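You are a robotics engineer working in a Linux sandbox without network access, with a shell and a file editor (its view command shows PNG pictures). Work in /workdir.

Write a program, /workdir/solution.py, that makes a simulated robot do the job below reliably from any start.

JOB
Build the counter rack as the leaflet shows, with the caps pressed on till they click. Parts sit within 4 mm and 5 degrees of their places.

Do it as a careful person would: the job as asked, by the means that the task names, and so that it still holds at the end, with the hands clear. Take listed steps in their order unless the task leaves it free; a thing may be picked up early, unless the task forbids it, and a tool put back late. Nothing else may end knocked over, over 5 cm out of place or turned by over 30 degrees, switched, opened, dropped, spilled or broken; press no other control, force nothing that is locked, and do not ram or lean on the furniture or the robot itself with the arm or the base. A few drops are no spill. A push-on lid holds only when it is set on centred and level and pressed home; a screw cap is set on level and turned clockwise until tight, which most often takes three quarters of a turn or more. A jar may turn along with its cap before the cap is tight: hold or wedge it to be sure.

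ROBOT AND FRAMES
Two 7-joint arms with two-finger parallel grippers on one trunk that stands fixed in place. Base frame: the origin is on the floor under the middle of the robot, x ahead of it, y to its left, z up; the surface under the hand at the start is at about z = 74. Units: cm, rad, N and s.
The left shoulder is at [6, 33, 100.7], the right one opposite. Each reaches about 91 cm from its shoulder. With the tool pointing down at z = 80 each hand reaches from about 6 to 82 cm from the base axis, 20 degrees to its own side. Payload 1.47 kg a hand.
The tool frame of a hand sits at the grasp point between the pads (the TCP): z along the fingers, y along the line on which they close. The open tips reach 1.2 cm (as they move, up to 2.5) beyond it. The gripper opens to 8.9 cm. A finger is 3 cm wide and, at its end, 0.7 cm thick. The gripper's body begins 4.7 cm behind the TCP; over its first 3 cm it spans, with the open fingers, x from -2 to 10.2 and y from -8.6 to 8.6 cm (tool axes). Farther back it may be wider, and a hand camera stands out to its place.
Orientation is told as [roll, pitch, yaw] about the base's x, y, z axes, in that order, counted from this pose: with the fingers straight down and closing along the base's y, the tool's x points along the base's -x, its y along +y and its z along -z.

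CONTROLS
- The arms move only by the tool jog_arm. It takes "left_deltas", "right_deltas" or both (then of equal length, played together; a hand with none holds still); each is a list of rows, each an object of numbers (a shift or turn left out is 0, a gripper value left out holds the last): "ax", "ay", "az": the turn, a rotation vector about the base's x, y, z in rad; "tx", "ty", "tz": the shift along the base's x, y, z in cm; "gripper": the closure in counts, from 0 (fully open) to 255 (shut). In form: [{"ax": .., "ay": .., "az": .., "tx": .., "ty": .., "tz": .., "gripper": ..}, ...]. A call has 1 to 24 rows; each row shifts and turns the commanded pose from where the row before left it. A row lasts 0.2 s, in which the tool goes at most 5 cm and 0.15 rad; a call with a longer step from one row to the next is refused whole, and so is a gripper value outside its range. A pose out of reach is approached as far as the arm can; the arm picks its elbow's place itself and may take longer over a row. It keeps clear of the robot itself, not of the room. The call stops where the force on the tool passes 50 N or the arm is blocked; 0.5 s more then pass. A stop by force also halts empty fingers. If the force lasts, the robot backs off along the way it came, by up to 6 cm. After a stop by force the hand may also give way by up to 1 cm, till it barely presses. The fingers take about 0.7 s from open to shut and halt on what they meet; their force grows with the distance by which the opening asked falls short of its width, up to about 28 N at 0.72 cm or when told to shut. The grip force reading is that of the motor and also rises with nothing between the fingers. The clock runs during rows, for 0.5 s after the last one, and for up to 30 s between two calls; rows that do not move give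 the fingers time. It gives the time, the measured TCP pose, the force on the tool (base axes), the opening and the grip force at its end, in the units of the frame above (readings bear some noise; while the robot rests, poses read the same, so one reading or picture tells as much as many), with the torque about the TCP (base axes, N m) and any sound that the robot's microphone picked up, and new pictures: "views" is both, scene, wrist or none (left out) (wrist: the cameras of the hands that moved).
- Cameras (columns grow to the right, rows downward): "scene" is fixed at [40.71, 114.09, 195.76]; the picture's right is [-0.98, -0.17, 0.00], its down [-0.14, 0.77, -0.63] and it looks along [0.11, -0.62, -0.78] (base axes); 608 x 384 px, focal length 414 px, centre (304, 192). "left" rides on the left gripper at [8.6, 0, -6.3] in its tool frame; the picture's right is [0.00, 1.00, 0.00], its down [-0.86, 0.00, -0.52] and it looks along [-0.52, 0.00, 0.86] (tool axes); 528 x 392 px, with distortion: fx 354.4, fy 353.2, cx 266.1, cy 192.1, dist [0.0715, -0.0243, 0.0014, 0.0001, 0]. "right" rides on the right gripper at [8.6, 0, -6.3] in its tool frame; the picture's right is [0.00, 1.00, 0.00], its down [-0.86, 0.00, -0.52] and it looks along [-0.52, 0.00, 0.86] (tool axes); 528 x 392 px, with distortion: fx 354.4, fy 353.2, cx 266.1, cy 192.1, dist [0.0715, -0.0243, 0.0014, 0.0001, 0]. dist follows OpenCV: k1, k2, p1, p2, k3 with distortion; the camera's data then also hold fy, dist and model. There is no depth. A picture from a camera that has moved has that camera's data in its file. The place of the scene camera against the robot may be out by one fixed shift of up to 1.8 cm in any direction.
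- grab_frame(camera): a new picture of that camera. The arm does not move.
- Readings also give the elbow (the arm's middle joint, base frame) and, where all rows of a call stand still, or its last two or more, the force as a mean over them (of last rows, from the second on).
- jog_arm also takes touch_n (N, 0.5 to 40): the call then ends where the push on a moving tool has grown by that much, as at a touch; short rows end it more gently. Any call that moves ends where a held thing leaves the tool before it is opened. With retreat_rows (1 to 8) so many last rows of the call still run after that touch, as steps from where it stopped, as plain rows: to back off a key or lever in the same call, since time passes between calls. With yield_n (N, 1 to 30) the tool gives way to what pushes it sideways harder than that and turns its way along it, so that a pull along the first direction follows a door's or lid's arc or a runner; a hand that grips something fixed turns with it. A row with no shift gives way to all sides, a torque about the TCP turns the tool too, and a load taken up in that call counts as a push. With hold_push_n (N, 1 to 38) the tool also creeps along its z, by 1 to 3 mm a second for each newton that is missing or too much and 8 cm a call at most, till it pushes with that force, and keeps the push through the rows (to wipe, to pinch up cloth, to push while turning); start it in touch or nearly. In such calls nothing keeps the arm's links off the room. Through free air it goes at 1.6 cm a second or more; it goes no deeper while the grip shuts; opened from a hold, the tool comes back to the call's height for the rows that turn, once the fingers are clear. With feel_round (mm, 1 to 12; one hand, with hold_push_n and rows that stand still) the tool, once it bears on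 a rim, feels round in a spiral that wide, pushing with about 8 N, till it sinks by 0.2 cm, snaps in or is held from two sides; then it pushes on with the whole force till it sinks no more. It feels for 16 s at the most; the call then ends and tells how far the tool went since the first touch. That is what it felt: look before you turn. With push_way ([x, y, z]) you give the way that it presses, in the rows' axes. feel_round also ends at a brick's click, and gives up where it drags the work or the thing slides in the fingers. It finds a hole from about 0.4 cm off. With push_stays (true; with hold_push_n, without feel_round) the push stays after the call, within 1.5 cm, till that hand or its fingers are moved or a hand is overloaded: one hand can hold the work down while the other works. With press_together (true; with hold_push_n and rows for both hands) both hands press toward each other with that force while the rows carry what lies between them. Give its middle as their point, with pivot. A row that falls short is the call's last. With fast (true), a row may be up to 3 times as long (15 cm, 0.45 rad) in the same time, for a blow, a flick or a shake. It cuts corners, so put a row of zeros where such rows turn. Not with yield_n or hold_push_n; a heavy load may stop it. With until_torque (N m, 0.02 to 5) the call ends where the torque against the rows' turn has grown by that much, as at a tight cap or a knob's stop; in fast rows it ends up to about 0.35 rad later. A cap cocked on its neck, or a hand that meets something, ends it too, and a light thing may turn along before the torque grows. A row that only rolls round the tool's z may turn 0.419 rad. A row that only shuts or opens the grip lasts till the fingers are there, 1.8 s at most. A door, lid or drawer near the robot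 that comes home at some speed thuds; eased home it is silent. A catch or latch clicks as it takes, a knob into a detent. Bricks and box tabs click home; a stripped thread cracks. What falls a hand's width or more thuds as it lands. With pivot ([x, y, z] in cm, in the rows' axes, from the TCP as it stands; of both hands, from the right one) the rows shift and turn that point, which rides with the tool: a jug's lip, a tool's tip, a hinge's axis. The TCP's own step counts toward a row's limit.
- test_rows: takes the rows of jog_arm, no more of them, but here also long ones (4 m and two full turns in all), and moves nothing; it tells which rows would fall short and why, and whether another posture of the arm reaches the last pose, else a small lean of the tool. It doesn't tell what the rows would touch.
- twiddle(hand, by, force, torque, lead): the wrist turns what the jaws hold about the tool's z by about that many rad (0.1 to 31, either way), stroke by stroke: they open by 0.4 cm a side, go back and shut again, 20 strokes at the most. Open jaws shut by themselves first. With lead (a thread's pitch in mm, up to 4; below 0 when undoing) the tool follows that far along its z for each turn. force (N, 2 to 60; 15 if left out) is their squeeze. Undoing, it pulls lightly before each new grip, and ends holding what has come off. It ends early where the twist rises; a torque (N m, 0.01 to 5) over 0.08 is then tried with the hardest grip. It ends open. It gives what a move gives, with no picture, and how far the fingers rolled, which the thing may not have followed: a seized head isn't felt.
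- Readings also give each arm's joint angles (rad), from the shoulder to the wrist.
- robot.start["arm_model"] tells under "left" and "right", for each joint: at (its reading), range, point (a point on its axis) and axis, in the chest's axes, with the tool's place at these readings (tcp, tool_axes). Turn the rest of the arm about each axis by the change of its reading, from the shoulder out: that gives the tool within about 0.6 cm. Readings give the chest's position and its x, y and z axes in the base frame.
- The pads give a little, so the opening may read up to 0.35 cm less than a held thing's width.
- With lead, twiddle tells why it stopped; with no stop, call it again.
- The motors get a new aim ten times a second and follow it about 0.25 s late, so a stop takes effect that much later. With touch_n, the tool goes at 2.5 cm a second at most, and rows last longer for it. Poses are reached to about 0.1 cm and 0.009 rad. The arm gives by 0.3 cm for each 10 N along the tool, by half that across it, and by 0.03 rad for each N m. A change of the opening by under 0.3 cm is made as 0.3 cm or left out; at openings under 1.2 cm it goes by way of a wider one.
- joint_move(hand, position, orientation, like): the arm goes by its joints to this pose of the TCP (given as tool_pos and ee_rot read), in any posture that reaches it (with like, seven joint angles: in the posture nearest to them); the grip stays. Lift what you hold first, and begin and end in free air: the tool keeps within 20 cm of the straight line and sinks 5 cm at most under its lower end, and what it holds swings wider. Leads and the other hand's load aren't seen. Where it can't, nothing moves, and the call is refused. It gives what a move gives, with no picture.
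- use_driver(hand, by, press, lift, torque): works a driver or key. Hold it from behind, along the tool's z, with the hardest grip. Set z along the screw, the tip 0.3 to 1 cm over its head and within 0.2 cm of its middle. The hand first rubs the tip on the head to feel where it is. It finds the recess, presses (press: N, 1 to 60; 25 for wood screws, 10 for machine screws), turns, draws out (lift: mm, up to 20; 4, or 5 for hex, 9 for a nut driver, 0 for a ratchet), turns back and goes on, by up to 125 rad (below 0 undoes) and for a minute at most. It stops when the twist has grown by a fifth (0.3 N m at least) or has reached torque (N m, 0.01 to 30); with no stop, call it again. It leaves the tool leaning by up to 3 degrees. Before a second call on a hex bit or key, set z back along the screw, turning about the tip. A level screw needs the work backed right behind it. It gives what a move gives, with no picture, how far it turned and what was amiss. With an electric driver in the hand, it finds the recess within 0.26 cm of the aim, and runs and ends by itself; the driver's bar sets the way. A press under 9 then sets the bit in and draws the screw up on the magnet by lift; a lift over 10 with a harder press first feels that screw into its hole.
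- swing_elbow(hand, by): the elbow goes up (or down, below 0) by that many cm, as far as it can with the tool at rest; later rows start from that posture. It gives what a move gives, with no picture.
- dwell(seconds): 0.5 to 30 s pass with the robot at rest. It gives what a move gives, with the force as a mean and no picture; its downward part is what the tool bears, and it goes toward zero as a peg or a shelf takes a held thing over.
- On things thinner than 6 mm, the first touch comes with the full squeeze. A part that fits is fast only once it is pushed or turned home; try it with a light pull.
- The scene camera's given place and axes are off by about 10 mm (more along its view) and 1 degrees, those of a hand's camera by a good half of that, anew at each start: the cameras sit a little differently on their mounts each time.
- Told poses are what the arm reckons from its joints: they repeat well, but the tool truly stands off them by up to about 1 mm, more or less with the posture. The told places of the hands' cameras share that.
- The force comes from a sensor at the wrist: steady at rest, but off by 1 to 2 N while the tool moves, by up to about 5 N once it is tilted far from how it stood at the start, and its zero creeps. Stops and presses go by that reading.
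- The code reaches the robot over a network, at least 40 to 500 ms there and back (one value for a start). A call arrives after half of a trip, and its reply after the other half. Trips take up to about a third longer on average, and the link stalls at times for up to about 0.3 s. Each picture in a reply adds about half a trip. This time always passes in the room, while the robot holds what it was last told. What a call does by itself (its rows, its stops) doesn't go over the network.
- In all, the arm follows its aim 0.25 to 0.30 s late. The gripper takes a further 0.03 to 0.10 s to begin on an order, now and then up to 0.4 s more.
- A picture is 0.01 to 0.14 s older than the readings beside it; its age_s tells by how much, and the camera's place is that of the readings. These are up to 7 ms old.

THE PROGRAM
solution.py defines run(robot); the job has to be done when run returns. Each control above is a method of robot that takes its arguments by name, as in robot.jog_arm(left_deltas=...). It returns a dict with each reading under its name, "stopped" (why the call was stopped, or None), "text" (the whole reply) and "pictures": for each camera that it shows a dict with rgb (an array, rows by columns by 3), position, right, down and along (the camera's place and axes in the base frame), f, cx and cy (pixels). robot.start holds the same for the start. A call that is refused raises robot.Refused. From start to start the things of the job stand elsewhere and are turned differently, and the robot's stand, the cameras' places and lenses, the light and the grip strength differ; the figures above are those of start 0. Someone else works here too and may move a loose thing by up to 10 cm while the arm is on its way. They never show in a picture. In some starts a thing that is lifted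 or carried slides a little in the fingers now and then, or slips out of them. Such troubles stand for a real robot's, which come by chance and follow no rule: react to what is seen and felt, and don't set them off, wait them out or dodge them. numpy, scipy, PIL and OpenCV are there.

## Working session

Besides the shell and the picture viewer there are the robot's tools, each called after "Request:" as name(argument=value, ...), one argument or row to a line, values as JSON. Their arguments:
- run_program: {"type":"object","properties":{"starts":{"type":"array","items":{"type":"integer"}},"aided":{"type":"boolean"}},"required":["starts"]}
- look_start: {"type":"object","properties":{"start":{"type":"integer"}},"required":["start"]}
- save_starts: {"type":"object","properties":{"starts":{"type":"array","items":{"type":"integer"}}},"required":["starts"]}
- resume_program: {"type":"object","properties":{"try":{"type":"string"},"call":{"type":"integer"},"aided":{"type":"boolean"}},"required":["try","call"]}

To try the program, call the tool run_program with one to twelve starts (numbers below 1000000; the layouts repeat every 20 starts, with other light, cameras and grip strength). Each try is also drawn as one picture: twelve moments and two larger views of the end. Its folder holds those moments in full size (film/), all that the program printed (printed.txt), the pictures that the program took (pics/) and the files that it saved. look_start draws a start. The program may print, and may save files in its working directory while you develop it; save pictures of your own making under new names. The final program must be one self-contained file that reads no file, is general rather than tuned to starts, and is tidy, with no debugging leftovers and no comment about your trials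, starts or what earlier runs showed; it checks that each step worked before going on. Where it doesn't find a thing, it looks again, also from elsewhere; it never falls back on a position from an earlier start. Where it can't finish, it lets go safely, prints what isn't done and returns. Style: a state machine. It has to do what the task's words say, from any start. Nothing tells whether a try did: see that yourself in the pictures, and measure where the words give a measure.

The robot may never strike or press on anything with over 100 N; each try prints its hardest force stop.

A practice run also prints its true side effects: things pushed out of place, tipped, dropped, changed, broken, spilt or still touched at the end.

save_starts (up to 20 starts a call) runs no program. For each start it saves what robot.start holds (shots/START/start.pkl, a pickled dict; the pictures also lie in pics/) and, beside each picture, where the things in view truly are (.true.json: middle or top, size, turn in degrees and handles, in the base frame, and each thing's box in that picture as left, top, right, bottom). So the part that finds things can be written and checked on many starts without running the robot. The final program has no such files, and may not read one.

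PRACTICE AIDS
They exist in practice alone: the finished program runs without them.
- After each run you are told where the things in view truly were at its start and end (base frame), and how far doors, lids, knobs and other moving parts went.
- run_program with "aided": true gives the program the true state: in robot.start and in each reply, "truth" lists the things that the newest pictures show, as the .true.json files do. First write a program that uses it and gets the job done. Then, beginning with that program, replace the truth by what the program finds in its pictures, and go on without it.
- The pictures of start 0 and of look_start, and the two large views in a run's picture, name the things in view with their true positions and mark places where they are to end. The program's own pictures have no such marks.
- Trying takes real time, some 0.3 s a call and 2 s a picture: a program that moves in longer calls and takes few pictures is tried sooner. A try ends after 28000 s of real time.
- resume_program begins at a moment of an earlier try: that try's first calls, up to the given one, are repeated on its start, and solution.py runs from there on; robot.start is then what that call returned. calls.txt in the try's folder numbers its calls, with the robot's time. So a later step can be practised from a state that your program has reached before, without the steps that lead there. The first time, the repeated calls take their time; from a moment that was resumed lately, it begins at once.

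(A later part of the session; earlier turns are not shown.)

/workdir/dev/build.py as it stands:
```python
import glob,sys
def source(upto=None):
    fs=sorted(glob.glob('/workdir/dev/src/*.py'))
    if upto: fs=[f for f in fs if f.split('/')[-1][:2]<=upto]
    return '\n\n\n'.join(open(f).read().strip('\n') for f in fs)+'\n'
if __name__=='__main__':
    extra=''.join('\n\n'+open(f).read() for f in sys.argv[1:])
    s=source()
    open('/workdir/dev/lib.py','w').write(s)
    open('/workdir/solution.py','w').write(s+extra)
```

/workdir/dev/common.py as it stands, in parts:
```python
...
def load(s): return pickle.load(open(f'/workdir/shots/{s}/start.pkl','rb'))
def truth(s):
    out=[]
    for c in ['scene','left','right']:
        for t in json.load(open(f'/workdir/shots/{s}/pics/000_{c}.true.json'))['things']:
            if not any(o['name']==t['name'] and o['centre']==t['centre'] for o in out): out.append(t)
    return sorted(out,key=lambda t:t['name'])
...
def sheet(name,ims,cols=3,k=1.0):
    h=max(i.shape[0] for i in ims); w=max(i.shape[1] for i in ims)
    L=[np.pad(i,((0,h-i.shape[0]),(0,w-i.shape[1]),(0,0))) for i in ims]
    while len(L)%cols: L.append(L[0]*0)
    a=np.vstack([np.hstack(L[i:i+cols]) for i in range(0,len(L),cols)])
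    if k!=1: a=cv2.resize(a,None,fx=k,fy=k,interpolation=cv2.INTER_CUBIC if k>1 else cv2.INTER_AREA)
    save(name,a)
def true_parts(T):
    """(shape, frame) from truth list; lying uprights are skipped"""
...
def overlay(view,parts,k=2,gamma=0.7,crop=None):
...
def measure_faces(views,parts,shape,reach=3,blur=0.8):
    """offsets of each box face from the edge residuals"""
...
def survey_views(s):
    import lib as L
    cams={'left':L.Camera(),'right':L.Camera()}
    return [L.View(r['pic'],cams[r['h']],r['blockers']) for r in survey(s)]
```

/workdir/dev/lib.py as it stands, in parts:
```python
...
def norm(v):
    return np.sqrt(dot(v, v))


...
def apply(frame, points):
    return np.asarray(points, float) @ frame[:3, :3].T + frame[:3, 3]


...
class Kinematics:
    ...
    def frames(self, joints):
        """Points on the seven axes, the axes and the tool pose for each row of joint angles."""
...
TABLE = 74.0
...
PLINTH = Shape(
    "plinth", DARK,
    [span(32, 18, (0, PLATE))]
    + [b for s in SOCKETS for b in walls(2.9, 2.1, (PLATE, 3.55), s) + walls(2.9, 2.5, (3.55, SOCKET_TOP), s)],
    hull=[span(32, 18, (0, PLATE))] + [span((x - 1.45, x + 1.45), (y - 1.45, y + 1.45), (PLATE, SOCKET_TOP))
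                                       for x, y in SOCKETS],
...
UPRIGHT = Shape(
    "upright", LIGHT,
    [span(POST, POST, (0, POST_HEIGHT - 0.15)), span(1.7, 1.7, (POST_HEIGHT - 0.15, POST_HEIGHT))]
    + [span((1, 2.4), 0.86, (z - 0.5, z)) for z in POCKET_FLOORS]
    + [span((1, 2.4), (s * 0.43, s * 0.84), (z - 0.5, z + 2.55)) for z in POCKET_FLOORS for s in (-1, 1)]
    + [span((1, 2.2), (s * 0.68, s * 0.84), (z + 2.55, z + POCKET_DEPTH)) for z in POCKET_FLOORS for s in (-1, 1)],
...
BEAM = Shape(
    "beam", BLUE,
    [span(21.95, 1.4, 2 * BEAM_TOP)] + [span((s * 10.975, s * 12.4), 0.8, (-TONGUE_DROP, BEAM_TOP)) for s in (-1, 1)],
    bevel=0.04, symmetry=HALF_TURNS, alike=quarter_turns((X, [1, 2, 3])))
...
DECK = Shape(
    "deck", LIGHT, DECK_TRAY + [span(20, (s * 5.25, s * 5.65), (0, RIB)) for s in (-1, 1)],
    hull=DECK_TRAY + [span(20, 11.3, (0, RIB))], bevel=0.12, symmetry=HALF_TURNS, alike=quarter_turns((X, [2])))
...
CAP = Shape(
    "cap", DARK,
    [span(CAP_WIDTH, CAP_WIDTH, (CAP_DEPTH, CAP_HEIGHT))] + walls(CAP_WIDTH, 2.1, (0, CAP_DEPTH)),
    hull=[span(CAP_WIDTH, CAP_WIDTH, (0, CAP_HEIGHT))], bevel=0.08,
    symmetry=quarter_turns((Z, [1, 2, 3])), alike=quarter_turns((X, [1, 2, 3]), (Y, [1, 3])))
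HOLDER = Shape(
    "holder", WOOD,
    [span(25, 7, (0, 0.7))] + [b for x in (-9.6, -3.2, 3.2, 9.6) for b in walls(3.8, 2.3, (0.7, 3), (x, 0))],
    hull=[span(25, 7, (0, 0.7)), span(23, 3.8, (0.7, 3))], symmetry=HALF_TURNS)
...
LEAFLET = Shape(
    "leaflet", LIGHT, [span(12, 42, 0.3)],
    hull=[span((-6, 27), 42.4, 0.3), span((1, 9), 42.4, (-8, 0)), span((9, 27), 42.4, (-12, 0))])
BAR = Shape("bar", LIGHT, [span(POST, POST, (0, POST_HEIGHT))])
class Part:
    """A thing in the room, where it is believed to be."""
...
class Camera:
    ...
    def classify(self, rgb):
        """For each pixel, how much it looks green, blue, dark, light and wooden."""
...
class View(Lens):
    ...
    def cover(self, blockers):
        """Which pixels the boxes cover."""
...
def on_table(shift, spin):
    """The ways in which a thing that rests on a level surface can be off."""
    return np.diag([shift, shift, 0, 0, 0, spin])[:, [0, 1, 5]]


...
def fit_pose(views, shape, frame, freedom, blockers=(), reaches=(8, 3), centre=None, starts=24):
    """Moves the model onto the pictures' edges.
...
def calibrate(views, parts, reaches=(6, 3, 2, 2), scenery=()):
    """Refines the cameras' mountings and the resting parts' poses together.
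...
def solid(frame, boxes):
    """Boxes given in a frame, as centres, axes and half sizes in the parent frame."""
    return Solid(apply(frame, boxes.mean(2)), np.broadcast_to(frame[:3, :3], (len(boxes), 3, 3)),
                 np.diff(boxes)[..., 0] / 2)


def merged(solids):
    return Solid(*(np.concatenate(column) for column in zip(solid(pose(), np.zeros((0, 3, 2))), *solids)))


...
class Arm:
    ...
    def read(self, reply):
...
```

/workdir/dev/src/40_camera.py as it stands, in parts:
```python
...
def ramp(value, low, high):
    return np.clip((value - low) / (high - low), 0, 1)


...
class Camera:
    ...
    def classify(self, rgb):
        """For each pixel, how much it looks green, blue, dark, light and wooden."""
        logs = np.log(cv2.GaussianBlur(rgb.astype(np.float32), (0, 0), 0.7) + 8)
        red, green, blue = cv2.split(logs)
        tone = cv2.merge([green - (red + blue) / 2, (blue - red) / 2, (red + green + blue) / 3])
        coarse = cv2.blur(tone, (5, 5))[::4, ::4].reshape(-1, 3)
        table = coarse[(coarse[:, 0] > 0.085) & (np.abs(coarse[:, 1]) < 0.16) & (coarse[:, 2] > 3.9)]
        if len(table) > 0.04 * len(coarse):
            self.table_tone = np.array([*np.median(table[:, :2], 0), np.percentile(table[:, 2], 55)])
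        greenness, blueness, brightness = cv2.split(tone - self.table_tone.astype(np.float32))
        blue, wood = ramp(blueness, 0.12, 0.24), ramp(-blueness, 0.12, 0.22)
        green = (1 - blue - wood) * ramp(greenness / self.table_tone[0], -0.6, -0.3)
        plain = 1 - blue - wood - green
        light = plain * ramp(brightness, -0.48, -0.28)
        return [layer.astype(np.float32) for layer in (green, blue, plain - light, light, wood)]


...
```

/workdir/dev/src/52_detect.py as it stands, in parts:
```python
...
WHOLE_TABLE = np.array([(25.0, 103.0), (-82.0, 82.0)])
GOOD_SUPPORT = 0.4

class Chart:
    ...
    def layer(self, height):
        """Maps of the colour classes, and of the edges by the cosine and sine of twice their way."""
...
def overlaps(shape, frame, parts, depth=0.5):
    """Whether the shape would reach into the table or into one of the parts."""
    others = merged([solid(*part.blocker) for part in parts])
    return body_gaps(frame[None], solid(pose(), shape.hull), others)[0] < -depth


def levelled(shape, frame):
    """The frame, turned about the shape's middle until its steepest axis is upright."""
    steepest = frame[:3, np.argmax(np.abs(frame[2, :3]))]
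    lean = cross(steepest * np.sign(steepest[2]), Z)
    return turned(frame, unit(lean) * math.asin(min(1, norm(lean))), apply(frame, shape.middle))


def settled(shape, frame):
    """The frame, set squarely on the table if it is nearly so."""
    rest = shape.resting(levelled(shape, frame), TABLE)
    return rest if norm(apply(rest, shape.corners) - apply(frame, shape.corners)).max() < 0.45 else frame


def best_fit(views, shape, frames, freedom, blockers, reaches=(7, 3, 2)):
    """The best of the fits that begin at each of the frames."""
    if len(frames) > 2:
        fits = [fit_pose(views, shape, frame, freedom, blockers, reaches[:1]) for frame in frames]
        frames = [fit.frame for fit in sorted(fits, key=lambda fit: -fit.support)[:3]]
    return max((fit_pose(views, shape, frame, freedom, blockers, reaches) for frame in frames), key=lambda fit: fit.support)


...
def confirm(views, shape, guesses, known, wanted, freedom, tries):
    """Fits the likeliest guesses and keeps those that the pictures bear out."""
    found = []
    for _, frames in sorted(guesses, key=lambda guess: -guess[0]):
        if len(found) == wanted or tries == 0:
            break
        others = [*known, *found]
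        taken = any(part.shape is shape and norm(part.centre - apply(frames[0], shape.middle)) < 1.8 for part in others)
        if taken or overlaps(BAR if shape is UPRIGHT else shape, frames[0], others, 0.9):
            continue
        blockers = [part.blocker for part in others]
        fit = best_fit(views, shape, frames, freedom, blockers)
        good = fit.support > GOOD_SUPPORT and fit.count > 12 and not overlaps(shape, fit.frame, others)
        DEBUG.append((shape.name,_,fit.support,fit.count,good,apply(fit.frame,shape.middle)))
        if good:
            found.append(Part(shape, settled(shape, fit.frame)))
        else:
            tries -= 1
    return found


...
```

View /workdir/tmp/a.png

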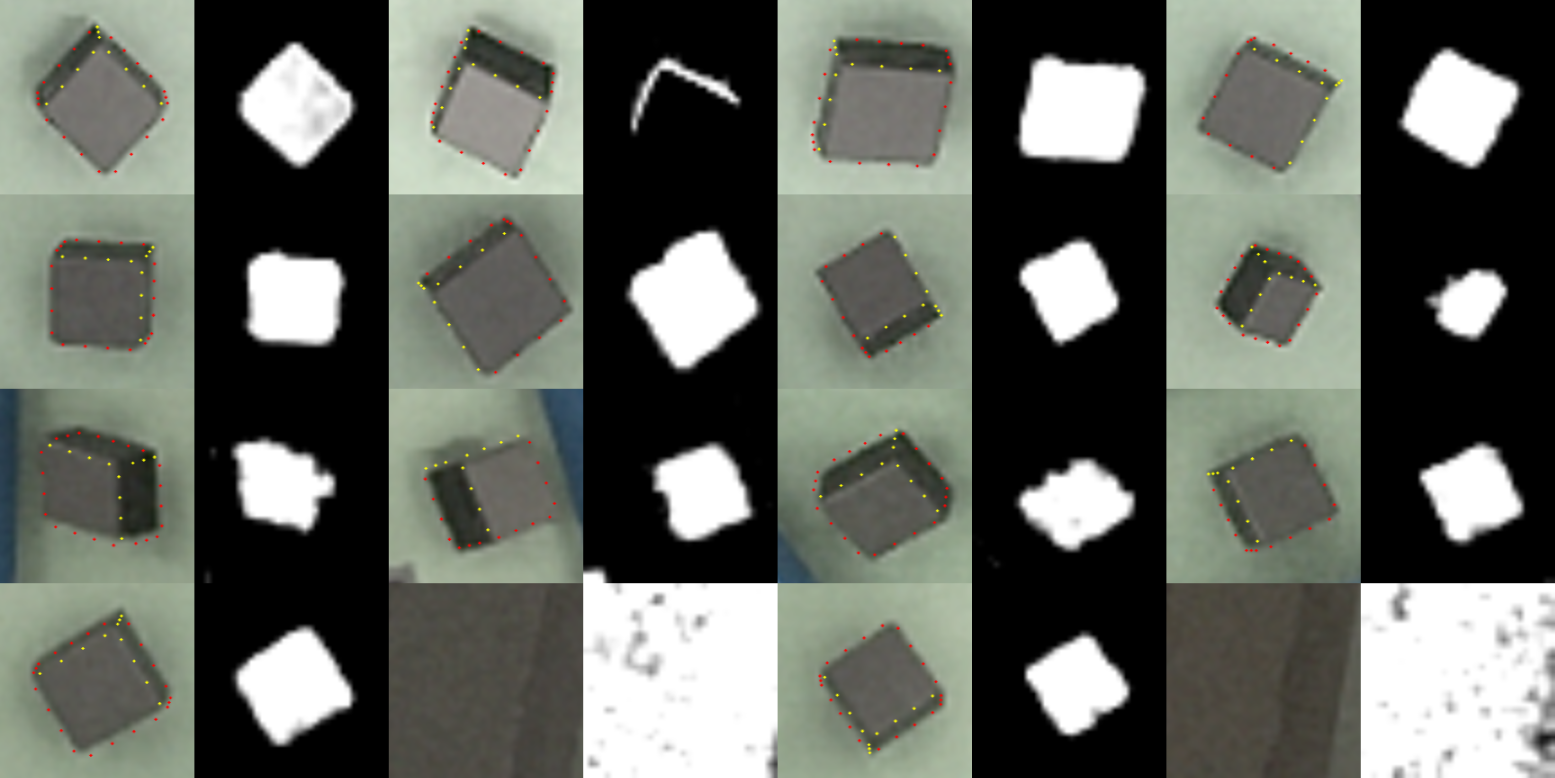

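```bash
cd /workdir; cat > tmp/t10.py <<'E'
import sys,time; sys.path.insert(0,'/workdir/dev')
from common import *; from lib import *
np.set_printoptions(precision=2,suppress=True,linewidth=200)
acc={}; allV=[]
for s in [2,13,10,3,4,8,9,16,18,19]:
    V=survey_views(s); P=[Part(*p) for p in true_parts(truth(s))]
    calibrate(V,[p for p in P if p.shape in (BEAM,CAP,UPRIGHT,DECK,PLINTH)],(16,10,6,3,2))
    b,sd=measure_faces(V,P,CAP,3); print(s,'cap lid',b[0].ravel(),'wall',b[1].ravel())
    for v in V:
        v.camera.classify(v.rgb)
        logs=np.log(cv2.GaussianBlur(v.rgb,(0,0),0.7)+8); r,g,b=cv2.split(logs)
        tone=cv2.merge([g-(r+b)/2,(b-r)/2,(r+g+b)/3])-v.camera.table_tone; tone[...,0]/=v.camera.table_tone[0]
        rob=cv2.dilate(v.cover(v.blockers),np.ones((9,9))); ms=[v.cover([p.blocker]) for p in P]; tot=sum(ms)
        for p,m in zip(P,ms):
            m=(cv2.erode(m,np.ones((4,4)))>0)&(tot==1)&(rob==0); acc.setdefault(p.shape.name,[]).append(tone[m])
        ring=(cv2.dilate(tot,np.ones((11,11)))>0)&(cv2.dilate(tot,np.ones((5,5)))==0)&(rob==0); acc.setdefault('ring',[]).append(tone[ring])
for k,a in acc.items():
    a=np.vstack(a); print(k,*np.percentile(a,[1,5,25,50,75,95,99],axis=0).T)
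E
python3 tmp/t10.py
```

```text
2 cap lid [-1.28  1.28 -1.35  1.34  1.4   1.97] wall [-1.31 -1.05 -1.31  1.31  0.15  1.4 ]
13 cap lid [-1.3   1.36 -1.27  1.28  1.4   1.98] wall [-1.04 -1.05 -1.23  1.38 -0.28  1.4 ]
10 cap lid [-1.34  1.32 -1.34  1.32  1.4   1.91] wall [-1.32 -1.05 -1.38  1.34  0.04  1.4 ]
3 cap lid [-1.33  1.32 -1.31  1.32  1.4   1.8 ] wall [-1.34 -1.05 -1.37  1.24 -0.09  1.4 ]
4 cap lid [-1.34  1.32 -1.36  1.31  1.4   1.79] wall [-1.38 -1.05 -1.37  1.33  0.03  1.4 ]
8 cap lid [-1.33  1.32 -1.32  1.31  1.4   1.81] wall [-1.32 -1.05 -1.44  1.34 -0.01  1.4 ]
9 cap lid [-1.33  1.33 -1.32  1.32  1.4   1.73] wall [-1.42 -1.05 -1.26  1.32  0.26  1.4 ]
16 cap lid [-1.32  1.32 -1.34  1.28  1.4   1.91] wall [-1.33 -1.05 -0.97  1.36  0.07  1.4 ]
18 cap lid [-1.34  1.33 -1.32  1.36  1.4   1.82] wall [-1.34 -1.05 -1.28  1.35  0.17  1.4 ]
19 cap lid [-1.3   1.37 -1.36  1.31  1.4   1.88] wall [-1.3  -1.05 -1.47  1.35  0.07  1.4 ]
beam [-1.24 -1.13 -0.96 -0.83 -0.64 -0.4  -0.26] [0.16 0.24 0.34 0.37 0.4  0.43 0.45] [-1.34 -1.19 -0.78 -0.37 -0.28 -0.12  0.09]
deck [-0.97 -0.9  -0.83 -0.78 -0.73 -0.63 -0.49] [-0.    0.01  0.01  0.01  0.02  0.02  0.03] [-0.42 -0.13  0.21  0.33  0.4   0.47  0.56]
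plinth [-1.18 -1.11 -1.01 -0.94 -0.88 -0.78 -0.52] [-0.01 -0.    0.    0.01  0.01  0.02  0.04] [-1.74 -1.14 -0.64 -0.56 -0.5  -0.4  -0.31]
upright [-1.12 -1.04 -0.92 -0.85 -0.75 -0.58 -0.44] [-0.03 -0.02 -0.01 -0.    0.    0.01  0.01] [-0.73 -0.41 -0.05  0.09  0.23  0.44  0.53]
cap [-1.1  -1.03 -0.91 -0.82 -0.62 -0.12  0.17] [-0.03 -0.02 -0.01 -0.01 -0.01  0.    0.01] [-1.62 -1.42 -0.94 -0.82 -0.69 -0.46 -0.32]
ring [-0.65 -0.15 -0.04  0.02  0.08  0.15  0.19] [-0.08 -0.01 -0.    0.    0.01  0.01  0.02] [-0.77 -0.59 -0.35 -0.2  -0.08  0.05  0.16]
holder [-0.92 -0.82 -0.7  -0.62 -0.53 -0.35 -0.15] [-0.44 -0.38 -0.33 -0.3  -0.28 -0.23 -0.16] [-1.42 -1.1  -0.68 -0.42 -0.24 -0.04  0.07]
```

```bash
cd /workdir; python3 - <<'E'
s=open('dev/src/40_camera.py').read()
s=s.replace('''        green = (1 - blue - wood) * ramp(greenness / self.table_tone[0], -0.6, -0.3)
        plain = 1 - blue - wood - green
        light = plain * ramp(brightness, -0.48, -0.28)
        return [layer.astype(np.float32) for layer in (green, blue, plain - light, light, wood)]''','''        green = (1 - blue - wood) * ramp(greenness / self.table_tone[0], -0.6, -0.3) * ramp(brightness, -1.0, -0.75)
        plain = 1 - blue - wood - green
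        dark, light = plain * ramp(-brightness, 0.17, 0.37), plain * ramp(brightness, -0.52, -0.32)
        return [layer.astype(np.float32) for layer in (green, blue, dark, light, wood)]''')
open('dev/src/40_camera.py','w').write(s)
E
sed -i 's/GOOD_SUPPORT = 0.4/GOOD_SUPPORT = 0.32/' dev/src/52_detect.py; python3 dev/build.py
(python3 tmp/t9.py 0 1 2 3 4 5 8 9 > tmp/o1 2>&1 & python3 tmp/t9.py 10 13 14 15 16 17 18 19 > tmp/o2 2>&1; wait; cat tmp/o1 tmp/o2)
```

```text
0 15s bea 0.22/0 dec 0.29/0 pli 0.07/0 upr 0.15/1 cap 0.20/0 | min ok {'dec': 0.57, 'bea': 0.64, 'hol': 0.39, 'lea': 0.63, 'upr': 0.56, 'cap': 0.77} rejected [('upr', 0.19), ('upr', 0.08), ('upr', 0.08)]
1 17s bea 0.25/0 dec 0.33/0 upr 0.14/1 cap 0.23/1 | min ok {'dec': 0.6, 'bea': 0.63, 'hol': 0.44, 'lea': 0.56, 'upr': 0.66, 'cap': 0.78} rejected [('upr', 0.08), ('upr', 0.06), ('upr', 0.04), ('upr', 0.26)]
2 19s bea 0.17/0 dec 0.26/0 pli 0.19/0 upr 0.31/0 cap 0.30/1 | min ok {'dec': 0.54, 'bea': 0.55, 'hol': 0.44, 'lea': 0.57, 'upr': 0.61, 'cap': 0.68} rejected [('upr', 0.04), ('upr', 0.04), ('upr', 0.04)]
3 18s bea 0.21/0 dec 0.24/0 pli 0.12/0 upr 0.17/1 cap 0.21/1 | min ok {'dec': 0.63, 'bea': 0.73, 'hol': 0.46, 'lea': 0.56, 'upr': 0.64, 'cap': 0.82} rejected []
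4 16s bea 0.27/0 dec 0.24/0 pli 0.20/0 upr 0.16/1 cap 0.18/0 | min ok {'dec': 0.6, 'bea': 0.68, 'hol': 0.44, 'lea': 0.52, 'upr': 0.59, 'cap': 0.78} rejected []
5 21s bea 0.24/0 dec 0.31/0 upr 1.50/1 cap 0.17/1 | min ok {'dec': 0.56, 'bea': 0.6, 'hol': 0.42, 'lea': 0.49, 'upr': 0.41, 'cap': 0.68} rejected [('upr', 0.21), ('upr', 0.04), ('upr', 0.05), ('upr', 0.53), ('upr', 0.3), ('upr', 0.53), ('upr', 0.44)]
MISSING upright
8 22s bea 0.21/1 dec 0.27/1 pli 0.16/0 upr 11.76/57 cap 0.15/0 hol 0.23/0 | min ok {'dec': 0.55, 'bea': 0.62, 'hol': 0.41, 'lea': 0.51, 'upr': 0.6, 'cap': 0.59} rejected [('upr', 0.24), ('upr', 0.11), ('upr', 0.03), ('upr', 0.3), ('upr', 0.25), ('upr', 0.26), ('upr', 0.32), ('upr', 0.22), ('upr', 0.13), ('upr', 0.13), ('upr', 0.24)]
9 15s bea 0.18/0 dec 0.24/0 pli 0.08/0 upr 0.20/1 cap 0.17/1 | min ok {'dec': 0.53, 'bea': 0.58, 'hol': 0.41, 'lea': 0.5, 'upr': 0.55, 'cap': 0.64} rejected []
10 14s bea 0.13/0 dec 0.18/0 pli 0.10/0 upr 0.19/1 cap 0.20/1 hol 0.06/0 | min ok {'dec': 0.52, 'bea': 0.63, 'hol': 0.43, 'lea': 0.57, 'upr': 0.62, 'cap': 0.75} rejected [('lea', 0.22)]
13 14s bea 0.19/0 dec 0.21/0 upr 0.14/1 cap 0.08/1 hol 0.12/0 | min ok {'dec': 0.47, 'bea': 0.52, 'hol': 0.41, 'lea': 0.35, 'upr': 0.58, 'cap': 0.57} rejected []
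14 19s bea 0.34/0 dec 0.34/0 pli 0.29/0 upr 0.33/1 cap 0.27/0 | min ok {'dec': 0.56, 'bea': 0.65, 'hol': 0.39, 'lea': 0.58, 'upr': 0.54, 'cap': 0.71} rejected [('upr', 0.03), ('upr', 0.04), ('upr', 0.03)]
15 20s bea 0.22/0 dec 0.25/0 pli 0.20/0 upr 0.19/1 cap 0.17/1 | min ok {'dec': 0.58, 'bea': 0.66, 'hol': 0.42, 'lea': 0.55, 'upr': 0.5, 'cap': 0.64} rejected [('upr', 0.06), ('upr', 0.52), ('upr', 0.04)]
16 15s bea 0.16/0 dec 0.17/0 pli 0.10/0 upr 0.28/1 cap 0.16/1 hol 0.07/0 | min ok {'dec': 0.63, 'bea': 0.65, 'hol': 0.45, 'lea': 0.55, 'upr': 0.61, 'cap': 0.79} rejected []
17 19s bea 0.15/1 dec 0.15/0 pli 0.14/0 upr 0.26/1 cap 0.17/0 | min ok {'dec': 0.58, 'bea': 0.63, 'hol': 0.44, 'lea': 0.57, 'upr': 0.61, 'cap': 0.73} rejected [('upr', 0.06), ('upr', 0.1), ('upr', 0.08)]
18 15s bea 0.09/0 dec 0.15/0 upr 0.20/1 cap 0.13/0 | min ok {'dec': 0.45, 'bea': 0.6, 'hol': 0.39, 'lea': 0.51, 'upr': 0.54, 'cap': 0.68} rejected [('upr', 0.28)]
MISSING upright
19 26s bea 0.11/0 dec 0.21/0 pli 0.16/0 upr 14.38/163 cap 0.19/0 | min ok {'dec': 0.49, 'bea': 0.59, 'hol': 0.36, 'lea': 0.6, 'upr': 0.64, 'cap': 0.65} rejected [('upr', 0.0), ('upr', 0.02), ('upr', 0.04), ('upr', 0.37), ('upr', 0.23), ('upr', 0.25), ('upr', 0.37), ('upr', 0.21), ('upr', 0.45), ('upr', 0.31), ('upr', 0.13)]
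```

```bash
cd /workdir; python3 - <<'E'
s=open('dev/src/52_detect.py').read()
a=s.index('def settled'); b=s.index('def best_fit')
s=s[:a]+'''def settled(views, shape, fit, blockers):
    """The fit, or one that rests squarely on the table if that suits the pictures as well."""
    rest = shape.resting(levelled(shape, fit.frame), TABLE)
    if norm(apply(rest, shape.corners) - apply(fit.frame, shape.corners)).max() > 1.5:
        return fit
    resting = fit_pose(views, shape, rest, on_table(0.5, 0.05), blockers, (5, 2))
    sunk = apply(fit.frame, shape.corners)[:, 2].min() < TABLE + 0.3
    return resting if resting.support > (0.8 if sunk else 0.97) * fit.support else fit


'''+s[b:]
s=s.replace('''        fit = best_fit(views, shape, frames, freedom, blockers)
''','''        fit = settled(views, shape, best_fit(views, shape, frames, freedom, blockers), blockers)
''')
s=s.replace("found.append(Part(shape, settled(shape, fit.frame)))","found.append(Part(shape, fit.frame))")
s=s.replace('''    """Whether the shape would reach into the table or into one of the parts."""
    others = merged([solid(*part.blocker) for part in parts])''','''    """Whether the shape would reach into the table or into a part; a thing may stand in the holder."""
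    others = merged([solid(*part.blocker) for part in parts if part.shape is not HOLDER])''')
open('dev/src/52_detect.py','w').write(s)
E
python3 dev/build.py
(python3 tmp/t9.py 5 8 14 > tmp/o1 2>&1 & python3 tmp/t9.py 15 19 0 > tmp/o2 2>&1; wait; cat tmp/o1 tmp/o2)
cat > tmp/t10.py <<'E'
import sys,time; sys.path.insert(0,'/workdir/dev')
from common import *; from lib import *
SH={s.name:s for s in (PLINTH,UPRIGHT,BEAM,DECK,CAP,HOLDER,LEAFLET)}
out=[]
for s,k in [(19,4),(8,5),(14,4),(5,3)]:
    V=survey_views(s); P=[Part(SH[n],f) for n,f in pickle.load(open(f'tmp/found{s}.pkl','rb'))]
    calibrate(V,[p for p in P if p.level and p.shape in (BEAM,CAP,UPRIGHT,DECK,PLINTH)],(16,10,6,3,2))
    out.append(overlay(V[k],P,1.5))
sheet('a',out,2)
E
python3 tmp/t10.py
```

```text
5 19s bea 0.24/0 dec 0.31/0 upr 1.49/1 cap 0.17/1 | min ok {'dec': 0.57, 'bea': 0.56, 'hol': 0.42, 'lea': 0.49, 'upr': 0.43, 'cap': 0.67} rejected [('upr', 0.2), ('upr', 0.04), ('upr', 0.06), ('upr', 0.54), ('upr', 0.3), ('upr', 0.53), ('upr', 0.44)]
8 15s bea 0.21/1 dec 0.27/1 pli 0.16/0 upr 0.16/1 cap 0.15/0 hol 0.25/0 | min ok {'dec': 0.56, 'bea': 0.58, 'hol': 0.39, 'lea': 0.51, 'upr': 0.6, 'cap': 0.59} rejected []
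14 17s bea 0.34/0 dec 0.34/0 pli 0.29/0 upr 0.33/1 cap 0.27/0 | min ok {'dec': 0.54, 'bea': 0.64, 'hol': 0.39, 'lea': 0.58, 'upr': 0.53, 'cap': 0.67} rejected [('upr', 0.03), ('upr', 0.04), ('upr', 0.03)]
15 18s bea 0.22/0 dec 0.25/0 pli 0.20/0 upr 0.19/1 cap 0.17/1 | min ok {'dec': 0.56, 'bea': 0.65, 'hol': 0.42, 'lea': 0.55, 'upr': 0.5, 'cap': 0.63} rejected [('upr', 0.05), ('upr', 0.53), ('upr', 0.04)]
19 14s bea 0.11/0 dec 0.21/0 pli 0.16/0 upr 0.21/1 cap 0.19/0 | min ok {'dec': 0.43, 'bea': 0.53, 'hol': 0.35, 'lea': 0.6, 'upr': 0.61, 'cap': 0.58} rejected []
0 18s bea 0.22/0 dec 0.29/0 pli 0.07/0 upr 0.15/1 cap 0.20/0 | min ok {'dec': 0.58, 'bea': 0.64, 'hol': 0.39, 'lea': 0.63, 'upr': 0.55, 'cap': 0.77} rejected [('upr', 0.2), ('upr', 0.06), ('upr', 0.09)]
```

View /workdir/tmp/a.png

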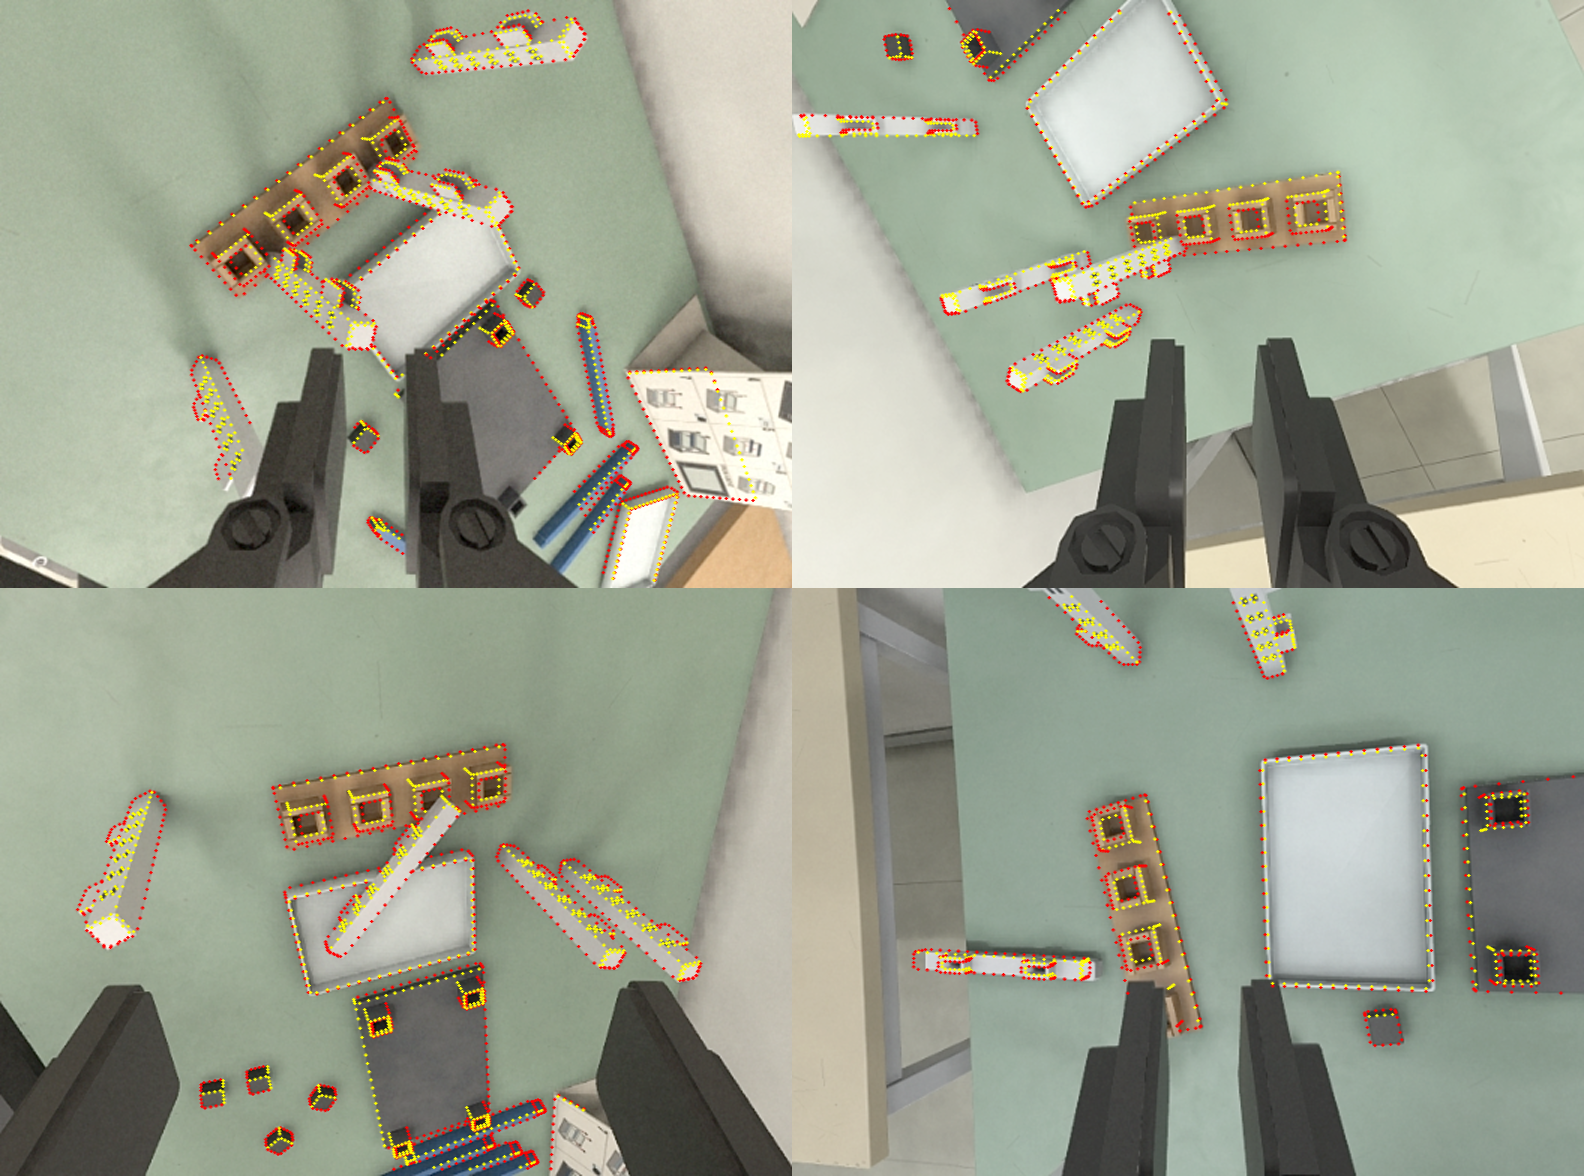

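```bash
cd /workdir; python3 - <<'E'
s=open('dev/src/52_detect.py').read()
s=s.replace('''        frames = [fit.frame for fit in sorted(fits, key=lambda fit: -fit.support)[:3]]
    return max((fit_pose(views, shape, frame, freedom, blockers, reaches) for frame in frames), key=lambda fit: fit.support)
''','''        frames = [fit.frame for fit in sorted(fits, key=evidence)[-3:]]
    return max((fit_pose(views, shape, frame, freedom, blockers, reaches) for frame in frames), key=evidence)
''')
s=s.replace('''def best_fit(''','''def evidence(fit):
    return (fit.support - 0.25) * math.sqrt(fit.count)


def best_fit(''')
s=s.replace('''        if taken or overlaps(BAR if shape is UPRIGHT else shape, frames[0], others, 0.9):
            continue
''','''        frames = [] if taken else [frame for frame in frames if not overlaps(shape, frame, others, 0.9)]
        if not frames:
            continue
''')
open('dev/src/52_detect.py','w').write(s)
E
python3 dev/build.py
(python3 tmp/t9.py 5 14 1 17 > tmp/o1 2>&1 & python3 tmp/t9.py 15 0 2 8 > tmp/o2 2>&1; wait; cat tmp/o1 tmp/o2)
```

```text
5 17s bea 0.24/0 dec 0.31/0 upr 0.29/1 cap 0.17/0 | min ok {'dec': 0.57, 'bea': 0.56, 'hol': 0.42, 'lea': 0.49, 'upr': 0.54, 'cap': 0.67} rejected [('upr', 0.2), ('upr', 0.04), ('upr', 0.05)]
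14 18s bea 0.34/0 dec 0.34/0 pli 0.29/0 upr 0.33/1 cap 0.27/0 | min ok {'dec': 0.54, 'bea': 0.64, 'hol': 0.39, 'lea': 0.58, 'upr': 0.53, 'cap': 0.67} rejected [('upr', 0.01), ('upr', 0.03), ('upr', 0.02)]
1 16s bea 0.25/0 dec 0.33/0 upr 0.14/1 cap 0.23/1 | min ok {'dec': 0.61, 'bea': 0.62, 'hol': 0.44, 'lea': 0.56, 'upr': 0.67, 'cap': 0.76} rejected [('upr', 0.05), ('upr', 0.03), ('upr', 0.04), ('upr', 0.25)]
17 18s bea 0.15/1 dec 0.15/0 pli 0.14/0 upr 0.26/1 cap 0.17/1 | min ok {'dec': 0.57, 'bea': 0.57, 'hol': 0.41, 'lea': 0.57, 'upr': 0.59, 'cap': 0.69} rejected [('upr', 0.05), ('upr', 0.11), ('upr', 0.06)]
15 17s bea 0.22/0 dec 0.25/0 pli 0.20/0 upr 0.19/1 cap 0.17/1 | min ok {'dec': 0.56, 'bea': 0.65, 'hol': 0.42, 'lea': 0.55, 'upr': 0.5, 'cap': 0.63} rejected [('upr', 0.05), ('upr', 0.53), ('upr', 0.04)]
0 15s bea 0.22/0 dec 0.29/0 pli 0.07/0 upr 0.15/1 cap 0.20/0 | min ok {'dec': 0.58, 'bea': 0.64, 'hol': 0.39, 'lea': 0.63, 'upr': 0.55, 'cap': 0.77} rejected [('upr', 0.2), ('upr', 0.09), ('upr', 0.09)]
2 17s bea 0.17/0 dec 0.26/0 pli 0.20/0 upr 0.31/0 cap 0.30/1 | min ok {'dec': 0.5, 'bea': 0.53, 'hol': 0.41, 'lea': 0.57, 'upr': 0.52, 'cap': 0.65} rejected [('upr', 0.04), ('upr', 0.03), ('upr', 0.04)]
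8 16s bea 0.21/1 dec 0.27/1 pli 0.16/0 upr 0.16/1 cap 0.15/0 hol 0.25/0 | min ok {'dec': 0.56, 'bea': 0.58, 'hol': 0.39, 'lea': 0.51, 'upr': 0.6, 'cap': 0.59} rejected []
```

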